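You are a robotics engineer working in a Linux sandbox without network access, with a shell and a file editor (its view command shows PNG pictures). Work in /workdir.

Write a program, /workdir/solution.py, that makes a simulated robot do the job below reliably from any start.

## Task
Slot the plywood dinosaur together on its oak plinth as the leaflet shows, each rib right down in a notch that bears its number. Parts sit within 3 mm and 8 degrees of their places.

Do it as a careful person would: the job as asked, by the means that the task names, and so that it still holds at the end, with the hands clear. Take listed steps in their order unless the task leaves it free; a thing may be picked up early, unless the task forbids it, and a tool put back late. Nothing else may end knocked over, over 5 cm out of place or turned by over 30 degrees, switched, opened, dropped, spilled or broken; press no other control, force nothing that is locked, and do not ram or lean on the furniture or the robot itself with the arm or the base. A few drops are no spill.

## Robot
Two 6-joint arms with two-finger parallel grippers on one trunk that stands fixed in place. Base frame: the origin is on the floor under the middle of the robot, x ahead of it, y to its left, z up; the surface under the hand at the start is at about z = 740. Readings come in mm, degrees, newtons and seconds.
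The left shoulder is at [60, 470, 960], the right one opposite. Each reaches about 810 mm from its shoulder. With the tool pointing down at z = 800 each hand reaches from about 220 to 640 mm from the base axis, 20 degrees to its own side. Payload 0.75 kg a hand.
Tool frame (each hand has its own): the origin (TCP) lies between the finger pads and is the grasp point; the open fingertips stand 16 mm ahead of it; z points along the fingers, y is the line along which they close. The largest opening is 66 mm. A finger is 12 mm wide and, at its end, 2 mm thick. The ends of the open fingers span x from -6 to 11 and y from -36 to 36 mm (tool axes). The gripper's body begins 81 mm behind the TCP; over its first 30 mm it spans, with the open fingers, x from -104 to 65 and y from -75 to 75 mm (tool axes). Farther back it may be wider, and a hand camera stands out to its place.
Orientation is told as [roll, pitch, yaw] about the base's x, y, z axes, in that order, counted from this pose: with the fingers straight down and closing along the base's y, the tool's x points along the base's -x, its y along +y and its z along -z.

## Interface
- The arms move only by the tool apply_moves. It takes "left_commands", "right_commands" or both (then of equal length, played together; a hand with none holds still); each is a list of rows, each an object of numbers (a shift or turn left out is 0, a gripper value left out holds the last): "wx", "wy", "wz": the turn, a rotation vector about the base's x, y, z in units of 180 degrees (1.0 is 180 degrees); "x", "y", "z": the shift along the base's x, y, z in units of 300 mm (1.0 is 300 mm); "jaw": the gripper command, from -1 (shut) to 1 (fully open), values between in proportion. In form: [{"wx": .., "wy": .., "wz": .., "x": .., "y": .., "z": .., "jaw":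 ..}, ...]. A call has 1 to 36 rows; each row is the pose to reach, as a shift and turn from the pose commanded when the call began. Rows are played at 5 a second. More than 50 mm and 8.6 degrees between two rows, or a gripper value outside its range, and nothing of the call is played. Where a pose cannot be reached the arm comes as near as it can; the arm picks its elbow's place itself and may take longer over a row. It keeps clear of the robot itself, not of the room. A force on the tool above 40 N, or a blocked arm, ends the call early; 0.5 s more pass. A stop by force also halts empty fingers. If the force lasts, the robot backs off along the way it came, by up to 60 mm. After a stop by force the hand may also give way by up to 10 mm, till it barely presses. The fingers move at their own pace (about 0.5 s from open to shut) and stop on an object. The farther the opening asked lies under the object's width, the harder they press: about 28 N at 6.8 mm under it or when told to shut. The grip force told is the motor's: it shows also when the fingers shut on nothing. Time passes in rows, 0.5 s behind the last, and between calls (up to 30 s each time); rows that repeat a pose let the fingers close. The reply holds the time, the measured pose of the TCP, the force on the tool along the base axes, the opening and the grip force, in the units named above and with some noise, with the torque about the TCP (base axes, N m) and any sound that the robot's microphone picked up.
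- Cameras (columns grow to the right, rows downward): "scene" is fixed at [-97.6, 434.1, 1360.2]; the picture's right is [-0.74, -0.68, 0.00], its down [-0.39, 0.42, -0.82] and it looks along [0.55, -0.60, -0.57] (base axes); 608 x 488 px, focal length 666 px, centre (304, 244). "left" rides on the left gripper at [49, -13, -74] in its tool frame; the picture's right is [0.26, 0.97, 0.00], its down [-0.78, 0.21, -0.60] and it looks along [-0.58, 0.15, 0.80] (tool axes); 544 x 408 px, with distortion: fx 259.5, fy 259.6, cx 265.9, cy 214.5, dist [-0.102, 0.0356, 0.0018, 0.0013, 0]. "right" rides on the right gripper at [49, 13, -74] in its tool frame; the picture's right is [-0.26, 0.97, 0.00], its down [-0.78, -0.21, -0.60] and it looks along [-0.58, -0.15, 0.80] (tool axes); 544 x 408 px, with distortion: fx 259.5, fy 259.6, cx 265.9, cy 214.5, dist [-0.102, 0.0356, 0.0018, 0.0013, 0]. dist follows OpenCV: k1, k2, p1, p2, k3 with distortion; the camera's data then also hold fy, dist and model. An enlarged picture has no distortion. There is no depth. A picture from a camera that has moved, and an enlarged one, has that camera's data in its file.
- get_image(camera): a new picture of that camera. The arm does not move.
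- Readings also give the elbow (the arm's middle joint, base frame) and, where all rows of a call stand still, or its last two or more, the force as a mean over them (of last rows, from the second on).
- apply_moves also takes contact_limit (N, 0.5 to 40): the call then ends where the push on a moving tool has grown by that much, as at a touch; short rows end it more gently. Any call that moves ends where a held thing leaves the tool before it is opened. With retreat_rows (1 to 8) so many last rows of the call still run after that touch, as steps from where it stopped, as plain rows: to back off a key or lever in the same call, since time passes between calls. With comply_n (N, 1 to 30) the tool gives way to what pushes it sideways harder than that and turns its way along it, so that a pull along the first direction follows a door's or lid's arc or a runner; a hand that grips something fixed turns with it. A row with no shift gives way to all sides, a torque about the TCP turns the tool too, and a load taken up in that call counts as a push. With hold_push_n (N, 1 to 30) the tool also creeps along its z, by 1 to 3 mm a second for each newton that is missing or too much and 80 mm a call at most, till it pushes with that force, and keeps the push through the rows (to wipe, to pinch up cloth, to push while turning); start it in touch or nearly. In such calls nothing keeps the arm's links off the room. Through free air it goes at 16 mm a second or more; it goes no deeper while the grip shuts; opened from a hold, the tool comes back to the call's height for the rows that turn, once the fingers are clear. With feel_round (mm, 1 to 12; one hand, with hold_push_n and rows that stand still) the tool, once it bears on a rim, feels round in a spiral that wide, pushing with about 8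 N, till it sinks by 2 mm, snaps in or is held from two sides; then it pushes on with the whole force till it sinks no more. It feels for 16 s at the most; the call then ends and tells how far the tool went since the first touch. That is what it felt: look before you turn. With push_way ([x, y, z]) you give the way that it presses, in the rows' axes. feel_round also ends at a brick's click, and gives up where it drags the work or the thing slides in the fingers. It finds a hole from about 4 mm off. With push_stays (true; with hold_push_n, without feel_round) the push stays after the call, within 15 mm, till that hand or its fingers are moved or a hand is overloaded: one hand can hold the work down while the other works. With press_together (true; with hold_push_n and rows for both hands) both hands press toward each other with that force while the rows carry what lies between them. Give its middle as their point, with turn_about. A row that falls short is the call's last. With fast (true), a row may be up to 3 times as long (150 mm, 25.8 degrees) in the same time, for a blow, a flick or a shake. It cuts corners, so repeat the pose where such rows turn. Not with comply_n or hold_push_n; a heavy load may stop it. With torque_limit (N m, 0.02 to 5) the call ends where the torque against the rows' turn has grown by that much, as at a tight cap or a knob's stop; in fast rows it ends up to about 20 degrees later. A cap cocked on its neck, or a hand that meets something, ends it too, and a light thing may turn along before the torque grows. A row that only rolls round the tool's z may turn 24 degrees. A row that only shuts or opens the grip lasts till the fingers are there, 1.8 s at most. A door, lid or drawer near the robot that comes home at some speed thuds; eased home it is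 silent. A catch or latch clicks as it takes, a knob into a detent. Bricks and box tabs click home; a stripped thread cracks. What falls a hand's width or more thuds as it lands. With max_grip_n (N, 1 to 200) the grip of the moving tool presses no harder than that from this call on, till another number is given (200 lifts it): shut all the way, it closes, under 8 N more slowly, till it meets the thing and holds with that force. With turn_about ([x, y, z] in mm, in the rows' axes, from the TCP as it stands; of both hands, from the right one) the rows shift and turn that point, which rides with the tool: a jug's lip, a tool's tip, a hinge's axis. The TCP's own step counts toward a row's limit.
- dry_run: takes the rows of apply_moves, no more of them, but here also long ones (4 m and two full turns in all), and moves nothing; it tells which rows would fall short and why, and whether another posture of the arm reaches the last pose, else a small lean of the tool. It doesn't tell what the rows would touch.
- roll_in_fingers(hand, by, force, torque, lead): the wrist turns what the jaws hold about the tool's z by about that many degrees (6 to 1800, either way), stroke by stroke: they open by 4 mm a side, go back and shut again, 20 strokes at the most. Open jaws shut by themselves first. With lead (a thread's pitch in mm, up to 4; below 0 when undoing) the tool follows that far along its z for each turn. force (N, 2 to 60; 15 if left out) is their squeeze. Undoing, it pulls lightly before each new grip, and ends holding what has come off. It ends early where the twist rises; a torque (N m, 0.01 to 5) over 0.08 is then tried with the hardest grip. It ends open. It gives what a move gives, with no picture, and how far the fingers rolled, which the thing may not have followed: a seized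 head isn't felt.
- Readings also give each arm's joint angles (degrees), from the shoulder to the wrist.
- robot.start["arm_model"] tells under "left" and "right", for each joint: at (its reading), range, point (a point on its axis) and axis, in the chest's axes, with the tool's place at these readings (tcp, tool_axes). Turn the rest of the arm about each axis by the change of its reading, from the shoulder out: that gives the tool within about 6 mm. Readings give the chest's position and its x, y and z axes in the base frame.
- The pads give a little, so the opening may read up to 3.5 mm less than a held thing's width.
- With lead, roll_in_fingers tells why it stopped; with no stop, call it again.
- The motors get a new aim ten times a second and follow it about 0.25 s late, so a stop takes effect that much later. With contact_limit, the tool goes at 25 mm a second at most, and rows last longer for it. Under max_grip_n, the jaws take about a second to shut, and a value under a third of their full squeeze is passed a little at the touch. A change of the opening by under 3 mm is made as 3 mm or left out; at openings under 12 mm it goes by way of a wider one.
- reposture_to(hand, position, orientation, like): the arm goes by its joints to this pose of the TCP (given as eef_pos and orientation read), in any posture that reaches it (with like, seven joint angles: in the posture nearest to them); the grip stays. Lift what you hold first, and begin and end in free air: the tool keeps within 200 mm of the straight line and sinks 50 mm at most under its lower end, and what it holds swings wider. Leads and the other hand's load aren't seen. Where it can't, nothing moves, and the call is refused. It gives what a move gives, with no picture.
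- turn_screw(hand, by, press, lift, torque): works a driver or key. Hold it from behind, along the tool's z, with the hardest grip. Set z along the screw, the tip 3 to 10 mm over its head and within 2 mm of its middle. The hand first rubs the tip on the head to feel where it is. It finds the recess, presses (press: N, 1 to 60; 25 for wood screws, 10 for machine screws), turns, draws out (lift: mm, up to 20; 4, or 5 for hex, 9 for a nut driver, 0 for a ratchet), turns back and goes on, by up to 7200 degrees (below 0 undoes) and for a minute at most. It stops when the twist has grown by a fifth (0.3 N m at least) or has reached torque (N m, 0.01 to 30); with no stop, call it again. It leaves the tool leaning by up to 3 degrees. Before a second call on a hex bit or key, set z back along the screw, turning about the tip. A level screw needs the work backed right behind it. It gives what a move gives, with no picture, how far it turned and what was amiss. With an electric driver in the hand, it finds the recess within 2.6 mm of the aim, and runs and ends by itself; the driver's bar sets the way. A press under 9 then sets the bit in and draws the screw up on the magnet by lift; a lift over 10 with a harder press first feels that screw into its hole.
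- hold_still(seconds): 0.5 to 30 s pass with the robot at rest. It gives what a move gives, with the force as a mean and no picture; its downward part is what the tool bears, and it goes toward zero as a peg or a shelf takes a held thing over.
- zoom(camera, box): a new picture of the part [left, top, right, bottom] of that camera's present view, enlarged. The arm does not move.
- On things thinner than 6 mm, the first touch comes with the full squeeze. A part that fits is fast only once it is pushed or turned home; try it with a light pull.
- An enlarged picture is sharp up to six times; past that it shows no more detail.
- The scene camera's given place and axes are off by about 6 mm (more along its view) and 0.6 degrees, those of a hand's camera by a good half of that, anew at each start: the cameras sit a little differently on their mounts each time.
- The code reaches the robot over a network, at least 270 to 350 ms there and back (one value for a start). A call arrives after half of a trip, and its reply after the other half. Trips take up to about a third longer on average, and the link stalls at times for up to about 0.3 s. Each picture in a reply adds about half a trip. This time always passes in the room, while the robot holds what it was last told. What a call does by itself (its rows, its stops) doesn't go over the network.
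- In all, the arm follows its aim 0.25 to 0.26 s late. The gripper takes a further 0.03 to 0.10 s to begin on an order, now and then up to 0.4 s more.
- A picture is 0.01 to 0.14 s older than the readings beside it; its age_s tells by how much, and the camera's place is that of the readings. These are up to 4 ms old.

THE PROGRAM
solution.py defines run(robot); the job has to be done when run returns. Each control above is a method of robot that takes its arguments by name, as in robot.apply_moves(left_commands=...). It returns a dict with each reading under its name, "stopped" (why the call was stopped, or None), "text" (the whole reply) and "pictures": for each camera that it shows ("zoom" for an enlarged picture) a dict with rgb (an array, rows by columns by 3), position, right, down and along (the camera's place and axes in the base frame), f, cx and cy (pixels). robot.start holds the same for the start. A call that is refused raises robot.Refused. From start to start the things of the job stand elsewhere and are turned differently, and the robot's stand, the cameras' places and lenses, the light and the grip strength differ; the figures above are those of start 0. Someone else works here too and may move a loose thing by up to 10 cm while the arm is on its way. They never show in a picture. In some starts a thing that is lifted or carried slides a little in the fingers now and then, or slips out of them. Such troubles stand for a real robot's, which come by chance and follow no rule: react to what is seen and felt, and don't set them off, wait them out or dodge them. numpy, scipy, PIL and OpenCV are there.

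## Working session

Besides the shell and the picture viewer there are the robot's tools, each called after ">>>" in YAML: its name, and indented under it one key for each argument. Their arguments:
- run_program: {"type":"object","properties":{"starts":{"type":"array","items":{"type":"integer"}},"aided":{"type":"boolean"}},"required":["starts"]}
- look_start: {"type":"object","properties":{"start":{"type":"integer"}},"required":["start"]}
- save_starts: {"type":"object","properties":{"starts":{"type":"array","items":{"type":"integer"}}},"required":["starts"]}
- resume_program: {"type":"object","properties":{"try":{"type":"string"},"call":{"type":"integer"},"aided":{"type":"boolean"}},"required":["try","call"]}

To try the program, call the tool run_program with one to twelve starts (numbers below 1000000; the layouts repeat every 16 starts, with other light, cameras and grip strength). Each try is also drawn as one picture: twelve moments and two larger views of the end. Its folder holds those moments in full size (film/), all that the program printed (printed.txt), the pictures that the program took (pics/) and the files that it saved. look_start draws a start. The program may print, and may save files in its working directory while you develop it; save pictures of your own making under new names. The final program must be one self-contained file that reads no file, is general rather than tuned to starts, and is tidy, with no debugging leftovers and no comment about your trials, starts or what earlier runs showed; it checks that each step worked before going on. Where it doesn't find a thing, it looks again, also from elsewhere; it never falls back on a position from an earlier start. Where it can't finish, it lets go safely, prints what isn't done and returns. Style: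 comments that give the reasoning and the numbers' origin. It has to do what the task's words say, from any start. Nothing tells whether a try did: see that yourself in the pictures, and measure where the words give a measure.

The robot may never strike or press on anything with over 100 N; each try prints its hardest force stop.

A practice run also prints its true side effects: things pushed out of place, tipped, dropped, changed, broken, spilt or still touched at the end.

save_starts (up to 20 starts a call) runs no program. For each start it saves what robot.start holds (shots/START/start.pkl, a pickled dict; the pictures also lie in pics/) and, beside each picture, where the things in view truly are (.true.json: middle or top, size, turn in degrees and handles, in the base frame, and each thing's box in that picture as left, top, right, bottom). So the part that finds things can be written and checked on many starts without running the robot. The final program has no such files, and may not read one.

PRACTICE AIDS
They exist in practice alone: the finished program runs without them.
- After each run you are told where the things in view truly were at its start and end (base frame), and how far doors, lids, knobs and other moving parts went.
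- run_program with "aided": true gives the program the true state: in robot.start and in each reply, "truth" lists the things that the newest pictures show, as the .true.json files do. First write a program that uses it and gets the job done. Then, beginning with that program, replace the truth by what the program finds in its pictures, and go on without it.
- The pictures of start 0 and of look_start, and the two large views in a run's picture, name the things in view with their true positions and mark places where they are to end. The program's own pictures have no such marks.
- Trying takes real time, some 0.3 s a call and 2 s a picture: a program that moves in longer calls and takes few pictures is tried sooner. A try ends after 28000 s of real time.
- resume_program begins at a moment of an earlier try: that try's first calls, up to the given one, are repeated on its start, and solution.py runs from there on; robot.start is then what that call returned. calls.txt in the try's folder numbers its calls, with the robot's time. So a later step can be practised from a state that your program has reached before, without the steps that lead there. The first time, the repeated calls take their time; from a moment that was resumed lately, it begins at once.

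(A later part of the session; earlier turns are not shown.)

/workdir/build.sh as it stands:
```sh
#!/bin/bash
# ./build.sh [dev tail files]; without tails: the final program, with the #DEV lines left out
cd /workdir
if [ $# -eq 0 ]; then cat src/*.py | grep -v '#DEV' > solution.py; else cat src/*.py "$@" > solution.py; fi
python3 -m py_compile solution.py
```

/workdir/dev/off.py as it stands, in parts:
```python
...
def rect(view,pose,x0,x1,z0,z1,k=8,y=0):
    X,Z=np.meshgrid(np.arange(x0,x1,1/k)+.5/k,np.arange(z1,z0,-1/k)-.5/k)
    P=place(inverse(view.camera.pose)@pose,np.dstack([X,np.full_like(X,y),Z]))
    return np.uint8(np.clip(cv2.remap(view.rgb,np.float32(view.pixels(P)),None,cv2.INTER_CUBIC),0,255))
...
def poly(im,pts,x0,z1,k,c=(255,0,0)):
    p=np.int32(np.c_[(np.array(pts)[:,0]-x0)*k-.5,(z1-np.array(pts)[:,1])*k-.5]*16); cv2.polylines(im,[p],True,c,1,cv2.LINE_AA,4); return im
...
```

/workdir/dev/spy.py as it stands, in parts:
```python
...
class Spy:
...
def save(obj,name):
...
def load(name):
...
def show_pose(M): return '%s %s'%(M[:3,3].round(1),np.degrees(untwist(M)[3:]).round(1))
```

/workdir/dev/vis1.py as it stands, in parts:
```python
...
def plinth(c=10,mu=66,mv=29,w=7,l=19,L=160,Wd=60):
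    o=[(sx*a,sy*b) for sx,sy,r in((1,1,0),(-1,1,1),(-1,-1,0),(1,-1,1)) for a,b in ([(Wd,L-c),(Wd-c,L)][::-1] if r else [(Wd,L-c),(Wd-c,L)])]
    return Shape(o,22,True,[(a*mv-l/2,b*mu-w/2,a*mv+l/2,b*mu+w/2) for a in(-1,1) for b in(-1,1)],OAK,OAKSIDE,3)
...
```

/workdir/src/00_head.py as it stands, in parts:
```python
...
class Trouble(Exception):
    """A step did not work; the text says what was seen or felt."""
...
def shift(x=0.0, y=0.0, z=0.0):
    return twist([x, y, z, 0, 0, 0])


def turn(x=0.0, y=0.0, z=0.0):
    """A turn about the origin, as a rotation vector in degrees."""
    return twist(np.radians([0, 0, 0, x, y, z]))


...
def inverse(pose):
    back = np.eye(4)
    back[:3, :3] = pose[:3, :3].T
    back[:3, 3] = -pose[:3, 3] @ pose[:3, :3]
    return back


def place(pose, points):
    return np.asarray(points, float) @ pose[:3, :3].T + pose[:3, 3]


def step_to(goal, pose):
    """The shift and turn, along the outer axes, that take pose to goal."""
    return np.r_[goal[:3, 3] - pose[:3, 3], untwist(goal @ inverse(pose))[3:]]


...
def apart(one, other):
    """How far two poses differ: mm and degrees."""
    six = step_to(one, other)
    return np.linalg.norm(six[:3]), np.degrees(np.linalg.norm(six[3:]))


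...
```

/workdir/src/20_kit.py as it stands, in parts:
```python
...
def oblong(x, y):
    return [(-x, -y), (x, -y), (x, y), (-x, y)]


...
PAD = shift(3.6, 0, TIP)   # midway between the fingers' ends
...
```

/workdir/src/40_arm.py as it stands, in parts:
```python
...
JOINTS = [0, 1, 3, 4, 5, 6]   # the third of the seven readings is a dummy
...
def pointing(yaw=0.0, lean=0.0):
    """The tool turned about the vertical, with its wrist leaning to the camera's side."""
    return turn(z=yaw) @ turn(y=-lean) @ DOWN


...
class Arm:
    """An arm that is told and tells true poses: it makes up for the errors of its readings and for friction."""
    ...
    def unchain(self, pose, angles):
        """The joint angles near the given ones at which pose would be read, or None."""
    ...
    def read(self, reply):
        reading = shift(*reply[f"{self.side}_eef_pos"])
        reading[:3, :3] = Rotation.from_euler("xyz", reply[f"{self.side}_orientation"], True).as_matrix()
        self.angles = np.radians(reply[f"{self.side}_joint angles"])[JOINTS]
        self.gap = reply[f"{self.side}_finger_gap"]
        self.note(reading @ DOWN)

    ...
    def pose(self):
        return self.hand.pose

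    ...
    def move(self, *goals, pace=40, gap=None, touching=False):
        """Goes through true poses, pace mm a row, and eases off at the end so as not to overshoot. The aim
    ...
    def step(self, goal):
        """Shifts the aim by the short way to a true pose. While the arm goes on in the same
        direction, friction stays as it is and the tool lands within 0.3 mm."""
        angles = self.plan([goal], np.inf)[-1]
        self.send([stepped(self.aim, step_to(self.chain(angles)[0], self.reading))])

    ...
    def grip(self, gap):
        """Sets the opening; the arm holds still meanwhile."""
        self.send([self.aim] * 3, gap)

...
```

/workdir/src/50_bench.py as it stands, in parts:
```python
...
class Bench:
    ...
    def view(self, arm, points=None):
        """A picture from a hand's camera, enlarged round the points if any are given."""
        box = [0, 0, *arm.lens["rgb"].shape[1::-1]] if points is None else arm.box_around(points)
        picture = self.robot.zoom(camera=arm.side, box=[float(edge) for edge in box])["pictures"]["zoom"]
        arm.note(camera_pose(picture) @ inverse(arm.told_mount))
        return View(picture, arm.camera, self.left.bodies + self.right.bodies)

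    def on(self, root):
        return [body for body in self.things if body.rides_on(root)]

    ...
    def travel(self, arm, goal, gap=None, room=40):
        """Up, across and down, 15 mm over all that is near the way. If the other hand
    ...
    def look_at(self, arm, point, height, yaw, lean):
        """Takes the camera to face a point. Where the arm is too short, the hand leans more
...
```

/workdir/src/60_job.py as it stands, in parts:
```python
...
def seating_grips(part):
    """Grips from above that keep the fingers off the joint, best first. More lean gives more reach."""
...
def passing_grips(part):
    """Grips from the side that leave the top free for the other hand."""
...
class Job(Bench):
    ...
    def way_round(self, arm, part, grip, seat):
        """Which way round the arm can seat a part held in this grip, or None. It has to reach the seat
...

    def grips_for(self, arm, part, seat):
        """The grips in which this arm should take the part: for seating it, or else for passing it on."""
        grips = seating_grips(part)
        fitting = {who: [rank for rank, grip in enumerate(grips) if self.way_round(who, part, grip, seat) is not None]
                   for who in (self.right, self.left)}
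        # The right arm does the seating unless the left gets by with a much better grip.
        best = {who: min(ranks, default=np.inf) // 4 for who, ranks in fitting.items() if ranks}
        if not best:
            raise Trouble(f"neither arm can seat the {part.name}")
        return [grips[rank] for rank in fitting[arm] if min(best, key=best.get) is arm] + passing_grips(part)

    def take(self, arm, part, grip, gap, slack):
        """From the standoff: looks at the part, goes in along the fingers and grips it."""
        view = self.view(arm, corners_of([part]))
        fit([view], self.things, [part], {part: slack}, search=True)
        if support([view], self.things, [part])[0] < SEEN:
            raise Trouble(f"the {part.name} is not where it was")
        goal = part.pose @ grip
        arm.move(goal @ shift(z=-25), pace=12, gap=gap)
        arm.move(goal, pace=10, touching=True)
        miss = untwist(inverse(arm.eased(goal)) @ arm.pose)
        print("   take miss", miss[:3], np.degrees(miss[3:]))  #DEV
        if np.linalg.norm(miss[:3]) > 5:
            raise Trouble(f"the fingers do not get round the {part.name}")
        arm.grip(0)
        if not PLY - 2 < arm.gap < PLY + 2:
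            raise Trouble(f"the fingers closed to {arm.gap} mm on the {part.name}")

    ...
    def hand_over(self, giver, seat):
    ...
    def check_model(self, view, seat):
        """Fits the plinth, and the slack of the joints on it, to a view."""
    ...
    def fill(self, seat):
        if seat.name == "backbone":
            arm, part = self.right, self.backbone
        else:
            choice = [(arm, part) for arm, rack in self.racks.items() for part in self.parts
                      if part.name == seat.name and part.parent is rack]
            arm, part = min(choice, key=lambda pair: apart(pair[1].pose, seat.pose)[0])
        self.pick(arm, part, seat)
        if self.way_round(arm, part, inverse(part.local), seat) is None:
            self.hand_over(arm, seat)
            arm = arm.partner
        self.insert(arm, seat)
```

View /workdir/start0/pics/000_scene.png

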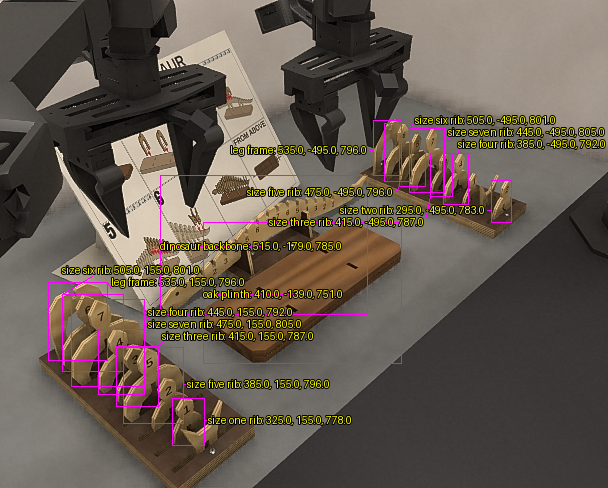

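```bash
cd /workdir; tail -n 28 runs/015_start0/printed.txt | cut -c1-200; ls runs/015_start0/pics | tail -12
```

```text
  fit65@51 S | leg frame d=[-0.4  0.  -0.1] [0.1 0.  0.1] sup 0.93/102 0.1s
   take miss [ 0.44  0.18 -0.49] [ 0.28  0.13 -0.06]
  fit66@57 | plinth d=[-0.4  0.5 -0.5] [-0.   0.  -0.1] sup 0.83/283 0.1s
  fit67@59 S | leg frame d=[-1.3  0.3 -0.2] [ 0.1  0.1 -0. ] sup 0.86/147 0.1s
  fit68@59 | leg frame d=[0.2 0.2 0.3] [ 0.1  0.  -0.1] |  d=[-0.3 -0.1 -0.1] [ 0. -0. -0.] sup 0.86/195 0.82/66 0.2s
  fit69@62 | leg frame d=[ 0.  -0.3  0. ] [-0.1 -0.   0.2] sup 0.82/71 0.1s
  fit70@62 | plinth d=[-0.2  0.3  0.2] [ 0.  0. -0.] sup 1.00/27 0.0s
    at [-0.36 -4.95 22.44 -0.36 -4.7  22.36] [-0.8   0.07  0.25] [-1.6, 8.9, 2.0]
    at [-1.76 -0.32 23.1  -1.76 -0.17 22.94] [-0.94  0.16  0.15] [-2.3, 8.7, 2.3]
    at [-1.36 -0.65 21.2  -1.36 -0.4  21.04] [-0.88  0.16  0.25] [0.3, 5.7, 2.1]
    at [-1.05 -1.8  15.33 -1.05 -1.5  15.25] [-1.21  0.08  0.3 ] [-0.8, 10.3, 2.6]
    at [ 0.23  0.02 14.51  0.23  0.35 14.34] [-0.96  0.17  0.34] [-1.3, 10.7, 3.1]
    at [ 0.75  0.11 11.61  0.75  0.33 11.53] [-1.13  0.07  0.21] [-1.3, 10.1, 3.2]
    at [ 0.77  0.78 10.54  0.77  1.11 10.26] [-0.98  0.27  0.33] [-0.3, 10.0, 3.9]
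Traceback (most recent call last):
  File "solution.py", line 1345, in run
    print('=== seat',k,seat.name); b.fill(seat); save(b,'s%d.pkl'%(k+1)); print('saved',k+1,'at',robot.n,'t',robot.t,'real',_tm.time()-t)
                                   ~~~~~~^^^^^^
  File "solution.py", line 1267, in fill
    self.insert(arm, seat)
    ~~~~~~~~~~~^^^^^^^^^^^
  File "solution.py", line 1247, in insert
    raise Trouble(f"the {part.name} sticks {stuck:.0f} mm over its seat")
<run_path>.Trouble: the leg frame sticks 11 mm over its seat
060_zoom.json
060_zoom.png
063_zoom.json
063_zoom.png
067_zoom.json
067_zoom.png
074_zoom.json
074_zoom.png
077_zoom.json
077_zoom.png
080_zoom.json
080_zoom.png
```

View /workdir/runs/015_start0/o062_f70_0_plinth.jpg

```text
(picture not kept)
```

```bash
cd /workdir; cat runs/015_start0/pics/080_zoom.json | head -c 900; echo; cat dev/off.py; cat mont.py; cat start0/pics/000_scene.true.json 2>/dev/null | head -c 600; ls shots shots/0 shots/0/pics
```

```text
{"position": [286.3, -84.2, 846.4], "right": [-0.0488, 0.9636, -0.2629], "down": [-0.3584, 0.2288, 0.9052], "along": [0.9323, 0.1384, 0.3341], "f": 279.8, "cx": 221.9, "cy": 251.6, "age_s": 0.021}
# offline loader
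import glob
exec(''.join(open(f).read() for f in sorted(glob.glob('/workdir/src/*.py'))))
exec(open('/workdir/dev/spy.py').read())
def rect(view,pose,x0,x1,z0,z1,k=8,y=0):
    X,Z=np.meshgrid(np.arange(x0,x1,1/k)+.5/k,np.arange(z1,z0,-1/k)-.5/k)
    P=place(inverse(view.camera.pose)@pose,np.dstack([X,np.full_like(X,y),Z]))
    return np.uint8(np.clip(cv2.remap(view.rgb,np.float32(view.pixels(P)),None,cv2.INTER_CUBIC),0,255))
def grid(im,x0,x1,z0,z1,k,step=10):
    im=im.copy(); o=im.copy()
    for x in range(int(np.ceil(x0/step))*step,int(x1),step):
        cv2.line(o,(int((x-x0)*k),0),(int((x-x0)*k),im.shape[0]),(0,255,255),1); cv2.putText(im,str(x),(int((x-x0)*k)+1,12),0,.4,(255,255,0),1)
    for z in range(int(np.ceil(z0/step))*step,int(z1),step):
        cv2.line(o,(0,int((z1-z)*k)),(im.shape[1],int((z1-z)*k)),(0,255,255),1); cv2.putText(im,str(z),(1,int((z1-z)*k)-2),0,.4,(255,255,0),1)
    return cv2.addWeighted(im,.75,o,.25,0)
def poly(im,pts,x0,z1,k,c=(255,0,0)):
    p=np.int32(np.c_[(np.array(pts)[:,0]-x0)*k-.5,(z1-np.array(pts)[:,1])*k-.5]*16); cv2.polylines(im,[p],True,c,1,cv2.LINE_AA,4); return im
def plot(x,y,w=270,h=260,lines=True,title=''):
    x=np.array(x,float);y=np.array(y,float); im=np.full((h,w,3),255,np.uint8)
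    P=np.int32(np.c_[(x-x.min())/(np.ptp(x)+1e-9)*(w-20)+10,h-20-(y-y.min())/(np.ptp(y)+1e-9)*(h-45)])
    if lines: cv2.polylines(im,[P],False,(200,120,0),1,cv2.LINE_AA)
    for p in P: cv2.circle(im,tuple(map(int,p)),2,(0,0,200),-1)
    cv2.putText(im,'%s y %.2f..%.2f'%(title,y.min(),y.max()),(2,12),0,.42,(0,0,0)); cv2.putText(im,'x %.2f..%.2f'%(x.min(),x.max()),(2,h-4),0,.42,(0,0,0)); cv2.rectangle(im,(0,0),(w-1,h-1),(0,0,0))
    return im
import sys
from PIL import Image, ImageDraw
def mont(files,out,cols=2,scale=1.0,label=True):
    ims=[Image.open(f).convert('RGB') for f in files]
    if scale!=1: ims=[i.resize((int(i.width*scale),int(i.height*scale)),Image.LANCZOS) for i in ims]
    w=max(i.width for i in ims);h=max(i.height for i in ims)
    rows=(len(ims)+cols-1)//cols
    m=Image.new('RGB',(w*cols,h*rows))
    for k,(i,f) in enumerate(zip(ims,files)):
        if label: ImageDraw.Draw(i).text((3,3),f.split('/')[-1],fill=(255,255,0))
        m.paste(i,((k%cols)*w,(k//cols)*h))
    m.save(out)
if __name__=='__main__':
    mont(sys.argv[4:],sys.argv[1],int(sys.argv[2]),float(sys.argv[3]))
shots:
0
1
10
11
12
13
14
15
2
3
4
5
6
7
8
9

shots/0:
pics
start.pkl

shots/0/pics:
000_left.json
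000_left.png
000_left.true.json
000_right.json
000_right.png
000_right.true.json
000_scene.json
000_scene.png
000_scene.true.json
```

View /workdir/runs/015_start0/o057_f66_0_plinth.jpg

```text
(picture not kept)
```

```bash
cd /workdir; cat > dev/t7.py <<'E'
def run(robot):
    global SPY,DRAW
    SPY=robot=Spy(robot); t=_tm.time()
    b=load('/workdir/runs/015_start0/s0.pkl'); L,R=b.left,b.right
    for a in (L,R): a.read(robot.start)
    views=[]
    b.look_at(R,b.plinth.pose[:3,3],960,0,0); v=b.view(R); b.check_model(v,None); views.append(v)
    for x in (-66,66):
        spot=place(b.plinth.pose,(x,0,0))
        for yaw,lean in ((0,-15),(60,10)):
            if not b.look_at(R,spot,850,yaw,lean): continue
            views.append(b.view(R))
            for y in (-29,29):
                views.append(b.view(R,place(b.plinth.pose,[(x+a,y+c,0) for a,c in oblong(6,12)])))
    save((b,views),'v.pkl')
E
./build.sh dev/spy.py dev/t7.py
```

```text
(no output)
```

>>> resume_program:
  try: "runs/015_start0"
  call: 49
  aided: true

```text
start 0: the program ran to its end; ended at 176 s after 19 calls; force stops 0; side effects: none; picture: runs/016_start0/film.png
truly, at the start (base frame, mm): oak plinth middle [410.0, -139.0, 751.0], turned 90.0 degrees; leg frame middle [535.0, 155.0, 796.0], turned 0.0 degrees; leg frame middle [535.0, -495.0, 796.0], turned 0.0 degrees; dinosaur backbone middle [515.0, -179.0, 785.0], turned -90.0 degrees; size one rib middle [325.0, 155.0, 778.0], turned 0.0 degrees; size two rib middle [295.0, -495.0, 783.0], turned 0.0 degrees; size three rib middle [415.0, 155.0, 787.0], turned 0.0 degrees; size four rib middle [385.0, -495.0, 792.0], turned 0.0 degrees; size five rib middle [385.0, 155.0, 796.0], turned 0.0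 degrees; size six rib middle [505.0, -495.0, 801.0], turned 0.0 degrees; size seven rib middle [475.0, 155.0, 805.0], turned 0.0 degrees; size seven rib middle [445.0, -495.0, 805.0], turned 0.0 degrees; size six rib middle [505.0, 155.0, 801.0], turned 0.0 degrees; size five rib middle [475.0, -495.0, 796.0], turned 0.0 degrees; size four rib middle [445.0, 155.0, 792.0], turned 0.0 degrees; size three rib middle [415.0, -495.0, 787.0], turned 0.0 degrees
truly, at the end (base frame, mm): oak plinth middle [410.0, -139.0, 751.0], turned 90.0 degrees; leg frame middle [535.0, 155.0, 796.0], turned 0.0 degrees; leg frame middle [535.0, -495.0, 796.0], turned 0.0 degrees; dinosaur backbone middle [515.0, -179.0, 785.0], turned -90.0 degrees; size one rib middle [325.0, 155.0, 778.0], turned 0.0 degrees; size two rib middle [295.0, -495.0, 783.0], turned 0.0 degrees; size three rib middle [415.0, 155.0, 787.0], turned 0.0 degrees; size four rib middle [385.0, -495.0, 792.0], turned 0.0 degrees; size five rib middle [385.0, 155.0, 796.0], turned 0.0 degrees; size six rib middle [505.0, -495.0, 801.0], turned 0.0 degrees; size seven rib middle [475.0, 155.0, 805.0], turned 0.0 degrees; size seven rib middle [445.0, -495.0, 805.0], turned 0.0 degrees; size six rib middle [505.0, 155.0, 801.0], turned 0.0 degrees; size five rib middle [475.0, -495.0, 796.0], turned 0.0 degrees; size four rib middle [445.0, 155.0, 792.0], turned 0.0 degrees; size three rib middle [415.0, -495.0, 787.0], turned 0.0 degrees
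  fit1@51 | plinth d=[ 0.2  0.1 -0. ] [-0.  0. -0.] sup 0.87/214 0.1s
```

```bash
cd /workdir; cat > dev/an5.py <<'E'
exec(open('/workdir/dev/off.py').read())
b,views=load('/workdir/runs/016_start0/v.pkl')
print(show_pose(b.plinth.pose),len(views))
ims=[]
k=0
for x in (-66,66):
    for s in range(2):
        k+=1
        for y in (-29,29):
            k+=1
            if k>=len(views): break
            v=views[k]
            pose=b.plinth.pose@shift(x,y,0)@turn(x=-90)
            im=rect(v,pose,-8,8,-14,14,16)
            im=np.uint8(np.clip(im*1.8,0,255))
            im=poly(np.ascontiguousarray(im),oblong(3.5,9.5),-8,14,16,(0,255,0))
            ims.append(im)
cv2.imwrite('pics/m.png',np.vstack([np.hstack(ims[:4]),np.hstack(ims[4:8])])[...,::-1])
E
python3 dev/an5.py
```

```text
[ 413.5 -135.6  762.5] [  0.    0.  -89.3] 13
```

View /workdir/pics/m.png

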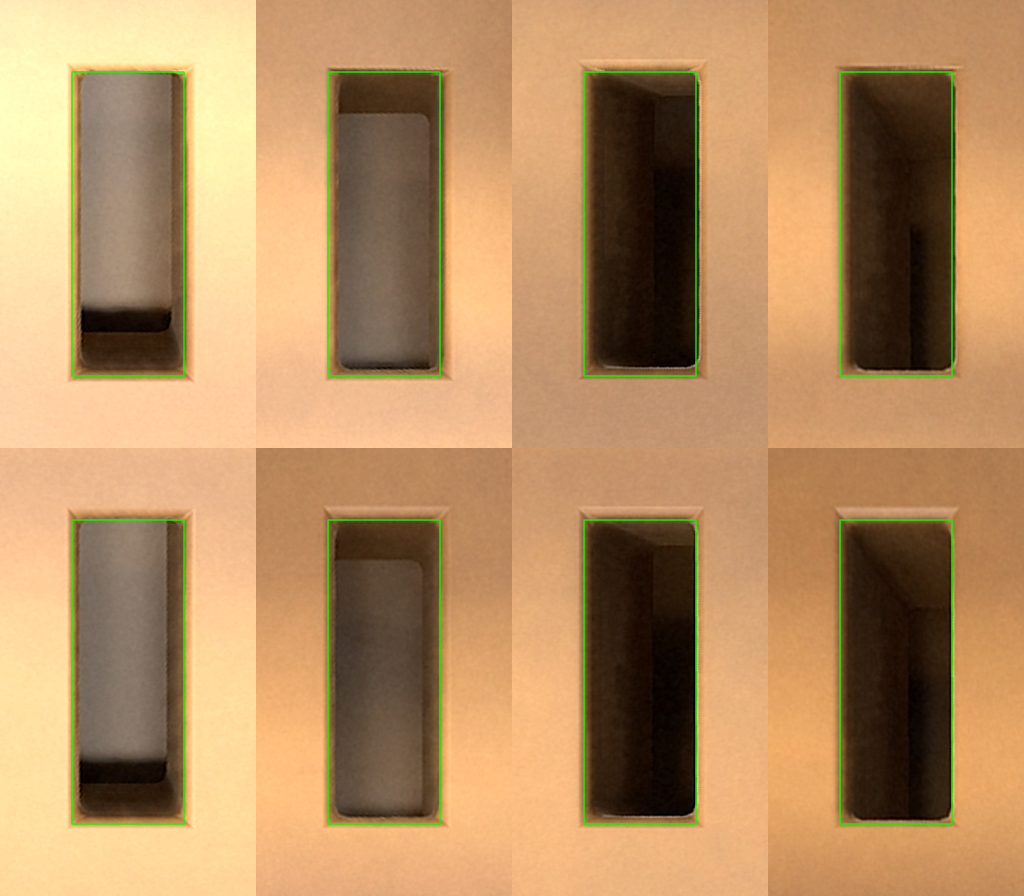

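```bash
cd /workdir; cat >> dev/an5.py <<'E'
k=0
for x in (-66,66):
    for s in range(2):
        k+=1
        for y in (-29,29):
            k+=1
            print(x,y,s,(inverse(b.plinth.pose@shift(x,y,0))@views[k].camera.pose)[:3,3])
E
python3 dev/an5.py; python3 - <<'E'
import json
d=json.load(open('/workdir/shots/0/pics/000_scene.true.json'))
d=d if isinstance(d,list) else d.get('things',d)
for t in d[:4]: print(t)
E
```

```text
[ 413.5 -135.6  762.5] [  0.    0.  -89.3] 13
-66 -29 0 [ -8.71  27.91 161.54]
-66 29 0 [ -8.61 -30.09 161.34]
-66 -29 1 [ 56.19 -14.39 159.35]
-66 29 1 [ 56.19 -72.49 159.25]
66 -29 0 [-13.03  25.49 172.56]
66 29 0 [-13.03 -32.51 172.46]
66 -29 1 [ 56.09 -14.91 156.56]
66 29 1 [ 56.09 -73.01 156.35]
{'name': 'oak plinth', 'centre': [410.0, -139.0, 751.0], 'size': [320.0, 120.0, 22.0], 'yaw': 90.0, 'tilt': 0, 'foot_top_z': [740.0, 762.0], 'box': [203, 222, 401, 363]}
{'name': 'leg frame', 'centre': [535.0, 155.0, 796.0], 'size': [6.0, 80.0, 100.0], 'yaw': 0.0, 'tilt': 0, 'foot_top_z': [746.0, 846.0], 'box': [48, 282, 107, 360]}
{'name': 'leg frame', 'centre': [535.0, -495.0, 796.0], 'size': [6.0, 80.0, 100.0], 'yaw': 0.0, 'tilt': 0, 'foot_top_z': [746.0, 846.0], 'box': [373, 120, 401, 175]}
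{'name': 'dinosaur backbone', 'centre': [515.0, -179.0, 785.0], 'size': [453.0, 6.0, 78.0], 'yaw': -90.0, 'tilt': 0, 'foot_top_z': [746.0, 824.0], 'box': [160, 175, 367, 314]}
```

```bash
cd /workdir; python3 - <<'E'
import re
p='src/60_job.py'; s=open(p).read()
a=s.index('    def grips_for('); b=s.index('    def take(')
s=s[:a]+'''    def seater(self, part, seat):
        """The arm that is to seat the part, and the grips in which it can. It is the right arm,
        on whose side the plinth lies, unless the left gets by with a much better grip."""
        grips = seating_grips(part)
        fitting = {arm: [rank for rank, grip in enumerate(grips) if self.way_round(arm, part, grip, seat) is not None]
                   for arm in (self.right, self.left)}
        arm = min(fitting, key=lambda arm: min(fitting[arm], default=100) // 4)
        if not fitting[arm]:
            raise Trouble(f"neither arm can seat the {part.name}")
        return arm, [grips[rank] for rank in fitting[arm]]

    def grips_for(self, arm, part, seat):
        """The grips in which this arm should take the part: for seating it, or else for passing it on."""
        seater, grips = self.seater(part, seat)
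        return (grips if arm is seater else []) + passing_grips(part)

    def can_seat(self, arm, seat):
        part = arm.held
        grip, (seater, grips) = inverse(part.local), self.seater(part, seat)
        return (arm is seater and any(np.all(np.less(apart(grip @ PAD, good @ PAD), (7, 12))) for good in grips)
                and self.way_round(arm, part, grip, seat) is not None)

'''+s[b:]
s=s.replace('''        if self.way_round(arm, part, inverse(part.local), seat) is None:
            self.hand_over(arm, seat)
            arm = arm.partner
''','''        while not self.can_seat(arm, seat):
            self.hand_over(arm, seat)
            arm = arm.partner
''')
open(p,'w').write(s)
E
cat > dev/t8.py <<'E'
FROM='/workdir/runs/015_start0/s0.pkl'; K0,K1=0,3
def run(robot):
    global SPY,DRAW
    SPY=robot=Spy(robot); t=_tm.time()
    b=load(FROM); L,R=b.left,b.right
    for a in (L,R): a.read(robot.start)
    try:
        for k in range(K0,K1):
            seat=b.seats[k]
            print('=== seat',k,seat.name); b.fill(seat); save(b,'s%d.pkl'%(k+1)); print('saved',k+1,'at',robot.n,'t',robot.t,'real',_tm.time()-t)
    except Trouble as e:
        print('TROUBLE',e,'at',robot.n); save(b,'fail.pkl')
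E
./build.sh dev/spy.py dev/t8.py
```

```text
(no output)
```

>>> resume_program:
  try: "runs/015_start0"
  call: 49
  aided: true

```text
start 0: the program ran to its end; ended at 177 s after 12 calls; force stops 0; side effects: wd legs0 is still touched; picture: runs/017_start0/film.png
truly, at the start (base frame, mm): oak plinth middle [410.0, -139.0, 751.0], turned 90.0 degrees; leg frame middle [535.0, 155.0, 796.0], turned 0.0 degrees; leg frame middle [535.0, -495.0, 796.0], turned 0.0 degrees; dinosaur backbone middle [515.0, -179.0, 785.0], turned -90.0 degrees; size one rib middle [325.0, 155.0, 778.0], turned 0.0 degrees; size two rib middle [295.0, -495.0, 783.0], turned 0.0 degrees; size three rib middle [415.0, 155.0, 787.0], turned 0.0 degrees; size four rib middle [385.0, -495.0, 792.0], turned 0.0 degrees; size five rib middle [385.0, 155.0, 796.0], turned 0.0 degrees; size six rib middle [505.0, -495.0, 801.0], turned 0.0 degrees; size seven rib middle [475.0, 155.0, 805.0], turned 0.0 degrees; size seven rib middle [445.0, -495.0, 805.0], turned 0.0 degrees; size six rib middle [505.0, 155.0, 801.0], turned 0.0 degrees; size five rib middle [475.0, -495.0, 796.0], turned 0.0 degrees; size four rib middle [445.0, 155.0, 792.0], turned 0.0 degrees; size three rib middle [415.0, -495.0, 787.0], turned 0.0 degrees
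truly, at the end (base frame, mm): oak plinth middle [410.0, -139.0, 751.0], turned 90.0 degrees; leg frame middle [346.0, 39.0, 934.0], turned -1.0 degrees; leg frame middle [535.0, -495.0, 796.0], turned 0.0 degrees; dinosaur backbone middle [515.0, -179.0, 785.0], turned -90.0 degrees; size one rib middle [325.0, 155.0, 778.0], turned 0.0 degrees; size two rib middle [295.0, -495.0, 783.0], turned 0.0 degrees; size three rib middle [415.0, 155.0, 787.0], turned 0.0 degrees; size four rib middle [385.0, -495.0, 792.0], turned 0.0 degrees; size five rib middle [385.0, 155.0, 796.0], turned 0.0 degrees; size six rib middle [505.0, -495.0, 801.0], turned 0.0 degrees; size seven rib middle [475.0, 155.0, 805.0], turned 0.0 degrees; size seven rib middle [445.0, -495.0, 805.0], turned 0.0 degrees; size six rib middle [505.0, 155.0, 801.0], turned 0.0 degrees; size five rib middle [475.0, -495.0, 796.0], turned 0.0 degrees; size four rib middle [445.0, 155.0, 792.0], turned 0.0 degrees; size three rib middle [415.0, -495.0, 787.0], turned 0.0 degrees
=== seat 0 leg frame
  fit1@51 S | leg frame d=[-0.1  0.   0.1] [0.1 0.  0.1] sup 0.90/102 0.1s
   take miss [1.51 0.69 0.03] [-0.15  0.34  0.23]
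  fit2@59 S | leg frame d=[-1.   2.1  0.4] [ 0.2 -0.4 -0.8] sup 1.00/107 0.1s
   take miss [ 4.51  0.81 -3.1 ] [-0.47  0.59  0.04]
TROUBLE the fingers do not get round the leg frame at 61
```

```bash
cd /workdir; cat > dev/t9.py <<'E'
FROM='/workdir/runs/015_start0/s0.pkl'
LOG=[]
_send=Arm.send
def send(self,aims,gap=None):
    q0=self.angles; t0=SPY.t; _send(self,aims,gap)
    qs=[];q=q0
    for a in aims:
        q=self.unchain(a,q); qs.append(q)
    LOG.append(dict(side=self.side,q0=q0,aims=np.array(qs),q=self.angles,dragged=self.dragged.copy(),t0=t0,t=SPY.t,tag=TAG[0]))
Arm.send=send
TAG=['']
def run(robot):
    global SPY,DRAW
    SPY=robot=Spy(robot); t=_tm.time()
    b=load(FROM); L,R=b.left,b.right
    for a in (L,R): a.read(robot.start)
    rng=np.random.default_rng(1)
    goals=[(shift(410,-75,930)@pointing(0,0),(0,0,1)),(shift(440,-200,930)@pointing(15,20),(0,0,1)),(shift(380,-330,930)@pointing(-20,35),(0,0,1)),
           (shift(480,-495,920)@pointing(90,20),None),(shift(330,-495,920)@pointing(-90,20),None),(shift(345,35,990)@pointing(20,30),None)]
    res=[]
    for rep in range(2):
      for plays in ([.13,1.49,.82,.16,.5,.19],[.09,1.3,.3,.1,.1,.1]):
        R.play=np.radians(plays)
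        for g,(goal,up) in enumerate(goals):
            up=np.array(up,float) if up else -goal[:3,2]
            TAG[0]='far'; R.move(shift(*(rng.normal(size=3)*20+(-20,-20,70)))@goal)
            TAG[0]='standoff'; R.move(shift(*up*45)@goal)
            errs=[step_to(R.pose,shift(*up*45)@goal)]
            TAG[0]='short'; R.move(shift(*up*28)@goal,pace=12); errs.append(step_to(R.pose,shift(*up*28)@goal))
            for h in (21,15,10,6,3,0):
                TAG[0]='step'; R.step(shift(*up*h)@goal); errs.append(step_to(R.pose,shift(*up*h)@goal))
            res.append((plays[2],g,np.array(errs)))
    _pk.dump((LOG,res),open('log.pkl','wb'))
    for p,g,e in res: print(p,g,np.linalg.norm(e[:,:3],axis=1).round(1),np.degrees(np.linalg.norm(e[:,3:],axis=1)).round(1))
E
./build.sh dev/spy.py dev/t9.py
```

```text
(no output)
```

>>> resume_program:
  try: "runs/015_start0"
  call: 49
  aided: true

```text
start 0: the program crashed; ended at 201 s after 36 calls; force stops 0; side effects: none; picture: runs/018_start0/film.png
truly, at the start (base frame, mm): oak plinth middle [410.0, -139.0, 751.0], turned 90.0 degrees; leg frame middle [535.0, 155.0, 796.0], turned 0.0 degrees; leg frame middle [535.0, -495.0, 796.0], turned 0.0 degrees; dinosaur backbone middle [515.0, -179.0, 785.0], turned -90.0 degrees; size one rib middle [325.0, 155.0, 778.0], turned 0.0 degrees; size two rib middle [295.0, -495.0, 783.0], turned 0.0 degrees; size three rib middle [415.0, 155.0, 787.0], turned 0.0 degrees; size four rib middle [385.0, -495.0, 792.0], turned 0.0 degrees; size five rib middle [385.0, 155.0, 796.0], turned 0.0 degrees; size six rib middle [505.0, -495.0, 801.0], turned 0.0 degrees; size seven rib middle [475.0, 155.0, 805.0], turned 0.0 degrees; size seven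 rib middle [445.0, -495.0, 805.0], turned 0.0 degrees; size six rib middle [505.0, 155.0, 801.0], turned 0.0 degrees; size five rib middle [475.0, -495.0, 796.0], turned 0.0 degrees; size four rib middle [445.0, 155.0, 792.0], turned 0.0 degrees; size three rib middle [415.0, -495.0, 787.0], turned 0.0 degrees
truly, at the end (base frame, mm): oak plinth middle [410.0, -139.0, 751.0], turned 90.0 degrees; leg frame middle [535.0, 155.0, 796.0], turned 0.0 degrees; leg frame middle [535.0, -495.0, 796.0], turned 0.0 degrees; dinosaur backbone middle [515.0, -179.0, 785.0], turned -90.0 degrees; size one rib middle [325.0, 155.0, 778.0], turned 0.0 degrees; size two rib middle [295.0, -495.0, 783.0], turned 0.0 degrees; size three rib middle [415.0, 155.0, 787.0], turned 0.0 degrees; size four rib middle [385.0, -495.0, 792.0], turned 0.0 degrees; size five rib middle [385.0, 155.0, 796.0], turned 0.0 degrees; size six rib middle [505.0, -495.0, 801.0], turned 0.0 degrees; size seven rib middle [475.0, 155.0, 805.0], turned 0.0 degrees; size seven rib middle [445.0, -495.0, 805.0], turned 0.0 degrees; size six rib middle [505.0, 155.0, 801.0], turned 0.0 degrees; size five rib middle [475.0, -495.0, 796.0], turned 0.0 degrees; size four rib middle [445.0, 155.0, 792.0], turned 0.0 degrees; size three rib middle [415.0, -495.0, 787.0], turned 0.0 degrees
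Traceback (most recent call last):
  File "solution.py", line 1371, in run
    TAG[0]='far'; R.move(shift(*(rng.normal(size=3)*20+(-20,-20,70)))@goal)
                  ~~~~~~^^^^^^^^^^^^^^^^^^^^^^^^^^^^^^^^^^^^^^^^^^^^^^^^^^^
  File "solution.py", line 714, in move
    path = [self.angles, *self.plan(goals, pace)]
                          ~~~~~~~~~^^^^^^^^^^^^^
  File "solution.py", line 677, in plan
    raise Trouble(f"the {self.side} arm cannot reach {pose[:3, 3].round()}")
<run_path>.Trouble: the right arm cannot reach [ 402. -505.  946.]
```

```bash
cd /workdir; sed -i "s/TAG\[0\]='far'; R.move(/TAG[0]='far'; b.travel(R,/; s/pointing(-90,20)/pointing(-70,20)/" dev/t9.py; ./build.sh dev/spy.py dev/t9.py
```

```text
(no output)
```

>>> resume_program:
  try: "runs/015_start0"
  call: 49
  aided: true

```text
start 0: the program ran to its end; ended at 498 s after 217 calls; force stops 0; side effects: none; picture: runs/019_start0/film.png
truly, at the start (base frame, mm): oak plinth middle [410.0, -139.0, 751.0], turned 90.0 degrees; leg frame middle [535.0, 155.0, 796.0], turned 0.0 degrees; leg frame middle [535.0, -495.0, 796.0], turned 0.0 degrees; dinosaur backbone middle [515.0, -179.0, 785.0], turned -90.0 degrees; size one rib middle [325.0, 155.0, 778.0], turned 0.0 degrees; size two rib middle [295.0, -495.0, 783.0], turned 0.0 degrees; size three rib middle [415.0, 155.0, 787.0], turned 0.0 degrees; size four rib middle [385.0, -495.0, 792.0], turned 0.0 degrees; size five rib middle [385.0, 155.0, 796.0], turned 0.0 degrees; size six rib middle [505.0, -495.0, 801.0], turned 0.0 degrees; size seven rib middle [475.0, 155.0, 805.0], turned 0.0 degrees; size seven rib middle [445.0, -495.0, 805.0], turned 0.0 degrees; size six rib middle [505.0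, 155.0, 801.0], turned 0.0 degrees; size five rib middle [475.0, -495.0, 796.0], turned 0.0 degrees; size four rib middle [445.0, 155.0, 792.0], turned 0.0 degrees; size three rib middle [415.0, -495.0, 787.0], turned 0.0 degrees
truly, at the end (base frame, mm): oak plinth middle [410.0, -139.0, 751.0], turned 90.0 degrees; leg frame middle [535.0, 155.0, 796.0], turned 0.0 degrees; leg frame middle [535.0, -495.0, 796.0], turned 0.0 degrees; dinosaur backbone middle [515.0, -179.0, 785.0], turned -90.0 degrees; size one rib middle [325.0, 155.0, 778.0], turned 0.0 degrees; size two rib middle [295.0, -495.0, 783.0], turned 0.0 degrees; size three rib middle [415.0, 155.0, 787.0], turned 0.0 degrees; size four rib middle [385.0, -495.0, 792.0], turned 0.0 degrees; size five rib middle [385.0, 155.0, 796.0], turned 0.0 degrees; size six rib middle [505.0, -495.0, 801.0], turned 0.0 degrees; size seven rib middle [475.0, 155.0, 805.0], turned 0.0 degrees; size seven rib middle [445.0, -495.0, 805.0], turned 0.0 degrees; size six rib middle [505.0, 155.0, 801.0], turned 0.0 degrees; size five rib middle [475.0, -495.0, 796.0], turned 0.0 degrees; size four rib middle [445.0, 155.0, 792.0], turned 0.0 degrees; size three rib middle [415.0, -495.0, 787.0], turned 0.0 degrees
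0.82 0 [4.6 1.2 0.2 3.4 1.9 2.2 5.7 3.9] [0.2 0.4 0.4 0.2 0.4 0.2 0.5 0.6]
0.82 1 [3.8 6.  0.8 1.3 0.8 0.4 1.3 1.5] [0.8 1.  0.6 0.4 0.3 0.1 0.3 0.4]
0.82 2 [6.7 5.5 5.  1.7 3.9 0.5 1.1 1.4] [1.1 0.4 1.  0.3 0.5 0.6 0.3 0.4]
0.82 3 [4.5 0.6 1.  1.3 1.2 1.1 1.  0.3] [0.7 0.3 0.2 0.1 0.3 0.3 0.3 0.3]
0.82 4 [7.4 6.1 1.4 2.2 1.3 1.4 1.1 0.9] [1.2 0.8 0.3 0.3 0.1 0.4 0.3 0.3]
0.82 5 [5.6 6.2 5.8 1.1 3.5 2.5 1.5 0.9] [0.2 0.8 1.  0.5 0.6 0.5 0.3 0.3]
0.3 0 [5.7 1.1 0.5 1.7 1.4 0.8 1.  2.3] [0.6 0.5 0.2 0.2 0.1 0.1 0.3 0.2]
0.3 1 [2.8 0.5 2.2 0.4 0.7 0.8 0.9 0.7] [0.2 0.4 0.5 0.4 0.1 0.2 0.4 0.4]
0.3 2 [2.3 2.4 0.4 0.9 0.9 1.1 0.7 1.4] [0.3 0.3 0.4 0.3 0.3 0.4 0.3 0.4]
0.3 3 [1.8 2.  1.2 1.  0.7 0.4 0.2 0.6] [0.2 0.4 0.4 0.1 0.2 0.4 0.3 0.4]
0.3 4 [1.7 1.6 0.3 0.4 0.5 1.  1.  0.6] [0.4 0.2 0.3 0.2 0.5 0.4 0.1 0. ]
0.3 5 [3.8 2.4 5.8 0.6 4.1 2.  0.8 1.3] [0.4 0.3 1.  0.2 0.6 0.3 0.3 0.4]
0.82 0 [5.1 2.1 3.2 7.8 6.7 6.8 2.6 2.8] [0.5 0.7 0.6 0.8 0.6 0.8 0.3 0.3]
0.82 1 [3.  3.7 0.8 1.3 0.8 1.2 1.3 1.7] [0.3 0.4 0.4 0.1 0.3 0.3 0.3 0.5]
0.82 2 [7.2 5.8 4.7 2.3 2.3 0.9 0.9 0.9] [1.2 0.6 0.9 0.4 0.4 0.3 0.3 0.2]
0.82 3 [5.9 1.2 0.9 0.6 1.  0.6 0.5 0.6] [0.3 0.2 0.1 0.1 0.2 0.3 0.2 0.3]
0.82 4 [3.  1.1 0.6 0.9 0.7 1.1 1.1 1.2] [0.9 0.3 0.2 0.4 0.3 0.3 0.4 0.4]
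0.82 5 [2.1 2.9 5.2 1.2 5.1 1.6 3.5 0.3] [0.6 0.6 0.9 0.3 0.6 0.5 0.5 0.2]
0.3 0 [5.8 1.3 1.2 3.  0.9 1.6 0.6 2.5] [0.6 0.2 0.2 0.3 0.2 0.5 0.3 0.1]
0.3 1 [3.1 1.4 1.5 1.  0.3 0.9 0.9 1. ] [0.6 0.3 0.3 0.2 0.2 0.1 0.2 0.2]
0.3 2 [2.5 1.7 1.3 0.2 1.  0.3 0.9 0.1] [0.4 0.3 0.2 0.2 0.6 0.4 0.4 0.4]
0.3 3 [2.  1.2 1.2 1.3 0.8 1.3 0.8 0.8] [0.5 0.4 0.3 0.4 0.3 0.2 0.2 0.3]
0.3 4 [2.7 2.5 0.3 0.4 1.2 0.4 1.1 1.5] [0.4 0.3 0.3 0.2 0.3 0.2 0.3 0.4]
0.3 5 [3.9 1.4 1.4 2.7 1.6 0.9 0.8 1.6] [0.2 0.1 0.1 0.4 0.5 0.1 0.1 0.7]
```

```bash
cd /workdir; cat > dev/an6.py <<'E'
import pickle,numpy as np
np.set_printoptions(formatter={'float':lambda v:'%5.2f'%v},linewidth=200)
LOG,res=pickle.load(open('/workdir/runs/019_start0/log.pkl','rb'))
LOG=[l for l in LOG if l['side']=='right']
for blk in (6,18,12,7):
  print(res[blk][0],res[blk][1])
  prev=None
  for i,l in enumerate(LOG[blk*9:blk*9+9]):
    a=l['aims'][-1]
    if i>=1: print(l['tag'][:5].ljust(5),'daim',np.degrees(a-prev),'dq',np.degrees(l['q']-l['q0']),'lag',np.degrees(a-l['q']),'e',res[blk][2][i-1][:3])
    prev=a
E
python3 dev/an6.py
```

```text
0.3 0
stand daim [-0.98 13.93 -13.95 -0.36  2.25 -1.62] dq [-1.03 11.30 -12.27  0.04  1.70 -1.51] lag [ 0.12  1.41 -2.06 -0.47  1.16 -0.18] e [-1.22 -1.26 -5.42]
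short daim [ 0.16 -0.09  2.97 -0.21 -2.98 -0.08] dq [ 0.08  0.33  1.74 -0.51 -2.26 -0.15] lag [ 0.20  0.99 -0.84 -0.17  0.43 -0.11] e [ 0.70 -0.64 -0.59]
step  daim [-0.02 -0.22  1.62  0.30 -1.72  0.07] dq [ 0.04 -0.02  1.29  0.20 -1.50  0.02] lag [ 0.14  0.78 -0.51 -0.07  0.21 -0.06] e [ 0.20  0.41 -0.20]
step  daim [-0.06 -0.11  1.30  0.10 -1.29  0.05] dq [-0.03  0.01  0.83  0.06 -1.05 -0.05] lag [ 0.12  0.67 -0.04 -0.02 -0.03  0.04] e [ 0.60  0.76  1.40]
step  daim [-0.02 -0.00  1.23  0.05 -1.11  0.10] dq [-0.00 -0.01  1.52  0.01 -1.36  0.07] lag [ 0.10  0.68 -0.33  0.01  0.22  0.06] e [-0.18 -0.09 -1.41]
step  daim [-0.02  0.09  0.34  0.03 -0.45  0.02] dq [ 0.01  0.01  0.32 -0.01 -0.48  0.00] lag [ 0.07  0.75 -0.31  0.05  0.24  0.08] e [ 0.02  0.23  0.80]
step  daim [-0.03  0.16  0.45  0.04 -0.49  0.02] dq [-0.07  0.06  0.59  0.37 -0.46 -0.12] lag [ 0.11  0.85 -0.45 -0.27  0.21  0.22] e [-0.98  0.04  0.17]
step  daim [ 0.04  0.18  0.29 -0.33 -0.55  0.14] dq [-0.14  0.09  0.06 -0.15 -0.28 -0.03] lag [ 0.29  0.95 -0.22 -0.45 -0.06  0.39] e [ 0.83 -0.64  2.07]
0.3 0
stand daim [ 3.27  7.67 -4.20 -0.46 -3.91  2.66] dq [ 3.05  6.53 -2.25 -0.55 -4.29  2.06] lag [ 0.28  1.39 -1.57 -0.16  0.33  0.36] e [-2.64 -4.98 -1.17]
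short daim [ 0.02  1.15  1.64  0.51 -2.50  0.37] dq [ 0.06  1.45  0.66  0.41 -2.42  0.52] lag [ 0.24  1.10 -0.59 -0.06  0.24  0.21] e [-0.03  1.06 -0.80]
step  daim [-0.04 -0.14  1.43 -0.11 -1.31 -0.15] dq [ 0.01  0.05  1.25  0.01 -1.16 -0.01] lag [ 0.19  0.90 -0.40 -0.18  0.09  0.08] e [-0.51  0.71 -0.81]
step  daim [-0.05 -0.10  1.17 -0.12 -1.22 -0.13] dq [-0.05 -0.01  1.57  0.07 -1.63  0.02] lag [ 0.18  0.81 -0.80 -0.36  0.50 -0.08] e [-0.59  0.37 -2.92]
step  daim [-0.01 -0.00  0.40 -0.18 -0.48 -0.15] dq [ 0.03 -0.02  0.33 -0.07 -0.37  0.03] lag [ 0.15  0.84 -0.73 -0.47  0.39 -0.26] e [-0.59  0.38  0.59]
step  daim [-0.04  0.12  0.67 -0.11 -0.80 -0.18] dq [-0.05  0.02  0.68 -0.44 -0.96 -0.42] lag [ 0.17  0.93 -0.75 -0.14  0.55 -0.02] e [ 1.34 -0.45  0.81]
step  daim [ 0.01  0.18  0.42  0.34 -0.36  0.24] dq [-0.04  0.03  0.63  0.37 -0.46 -0.09] lag [ 0.22  1.08 -0.95 -0.17  0.65  0.31] e [ 0.03 -0.55  0.29]
step  daim [ 0.05  0.23  0.22 -0.03 -0.41  0.32] dq [-0.01 -0.03  0.23  0.00 -0.20  0.39] lag [ 0.28  1.34 -0.96 -0.20  0.44  0.24] e [-0.06 -0.74  2.38]
0.82 0
stand daim [ 1.99 17.95 -20.12 -0.75  3.02  1.68] dq [ 1.69 15.08 -17.63 -0.51  1.91  1.73] lag [ 0.35  1.63 -2.46 -0.42  1.21  0.05] e [ 1.66  0.28 -4.79]
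short daim [ 0.06 -3.31  4.32  0.44 -3.31 -0.76] dq [ 0.15 -0.55  2.90  0.05 -2.71 -0.69] lag [ 0.27 -1.13 -1.04 -0.03  0.61 -0.02] e [-0.11  0.67  2.03]
step  daim [-0.08  0.39  1.03  0.06 -0.89  0.31] dq [-0.02 -0.01  1.17  0.22 -1.10 -0.04] lag [ 0.20 -0.73 -1.19 -0.18  0.82  0.33] e [-0.90  0.71  3.01]
step  daim [-0.07  0.52  0.81 -0.15 -0.85  0.34] dq [ 0.00 -0.04  0.31 -0.16 -0.56  0.30] lag [ 0.13 -0.17 -0.69 -0.18  0.53  0.37] e [ 0.01  0.93  7.73]
step  daim [-0.08  0.68  1.23  0.01 -1.16  0.05] dq [-0.05  0.03  1.10  0.01 -0.99  0.13] lag [ 0.11  0.49 -0.56 -0.17  0.36  0.28] e [-0.17  0.07  6.72]
step  daim [-0.02  0.80  0.66  0.00 -0.84 -0.08] dq [ 0.00  0.03  0.69 -0.01 -0.87  0.09] lag [ 0.08  1.25 -0.60 -0.16  0.39  0.11] e [ 0.03  0.31  6.82]
step  daim [-0.03  0.87  0.35  0.01 -0.46 -0.17] dq [-0.01  1.03  0.56 -0.00 -0.52 -0.03] lag [ 0.06  1.09 -0.81 -0.15  0.45 -0.04] e [-0.47 -0.35 -2.52]
step  daim [-0.02 -0.11  0.29  0.01 -0.48 -0.15] dq [-0.02  0.04  0.54  0.00 -0.58 -0.03] lag [ 0.07  0.94 -1.06 -0.14  0.55 -0.16] e [-0.46 -0.62 -2.73]
0.3 1
stand daim [-2.77  6.81  3.75 -0.80 -8.22 -0.54] dq [-2.65  4.31  4.14 -0.58 -8.26 -0.76] lag [ 0.40  1.31 -0.15 -1.36 -0.07  1.34] e [-2.46 -0.52  1.29]
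short daim [-0.08  1.50  1.57 -0.61 -2.87  1.00] dq [-0.20  1.55  1.43 -0.13 -2.58  0.54] lag [ 0.52  1.27 -0.01 -1.84 -0.36  1.80] e [-0.47 -0.22 -0.09]
step  daim [ 0.12  0.42  0.90 -0.66 -1.51  0.53] dq [ 0.03  0.29  1.01 -1.11 -1.67  0.78] lag [ 0.61  1.40 -0.13 -1.38 -0.19  1.55] e [ 1.37 -1.50  0.73]
step  daim [ 0.09  0.52  0.54  0.34 -0.89 -0.06] dq [ 0.10  0.65  0.29  0.30 -0.54  0.23] lag [ 0.60  1.27  0.13 -1.34 -0.55  1.26] e [ 0.34  0.04  0.18]
step  daim [-0.01  0.22  0.80 -0.11 -1.22 -0.05] dq [ 0.01  0.30  0.71  0.02 -1.17 -0.16] lag [ 0.57  1.19  0.22 -1.47 -0.60  1.37] e [ 0.02  0.61 -0.24]
step  daim [-0.03  0.20  0.51 -0.23 -0.73  0.26] dq [ 0.03  0.18  0.53 -0.07 -0.71  0.07] lag [ 0.52  1.21  0.20 -1.62 -0.62  1.56] e [-0.58  0.55 -0.06]
step  daim [-0.06  0.24  0.29 -0.23 -0.53  0.32] dq [-0.07  0.24  0.49 -0.43 -0.93  0.12] lag [ 0.53  1.21 -0.01 -1.43 -0.22  1.75] e [ 0.53 -0.18 -0.76]
step  daim [ 0.01  0.21  0.10  0.13 -0.12  0.29] dq [ 0.05  0.15  0.26 -0.27 -0.44  0.85] lag [ 0.49  1.27 -0.18 -1.02  0.10  1.20] e [ 0.64 -0.25  0.04]
```

```bash
cd /workdir; cat > dev/t10.py <<'E'
FROM='/workdir/runs/015_start0/s0.pkl'
def run(robot):
    global SPY,DRAW
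    SPY=robot=Spy(robot); t=_tm.time()
    np.set_printoptions(formatter={'float':lambda v:'%5.2f'%v},linewidth=200)
    b=load(FROM); L,R=b.left,b.right
    for a in (L,R): a.read(robot.start)
    goal=shift(440,-200,960)@pointing(15,20)
    b.travel(R,shift(z=30)@goal); R.move(goal,pace=8)
    q0=R.angles; r0=R.reading
    def show(tag,zoom=False):
        r=SPY.last; d=step_to(R.reading,r0); da=step_to(R.aim,a0)
        s='%s aim %s %s | got %s %s | q %s'%(tag,da[:3],np.degrees(da[3:]),d[:3],np.degrees(d[3:]),np.array(r['right_joint angles'])[JOINTS]-np.degrees(q0))
        if zoom:
            b.view(R,[R.pose[:3,3]]); d=step_to(R.reading,r0); s+=' | zoom %s'%np.degrees(d[3:])
        print(s)
    a0=R.aim
    for k in range(4):
        R.send([R.aim]); show('same',k>1)
    for k in range(8):
        R.send([shift(z=-3)@R.aim]); show('down',k%2)
    for k in range(6):
        R.send([shift(z=-.5)@R.aim]); show('tiny')
E
./build.sh dev/spy.py dev/t10.py
```

```text
(no output)
```

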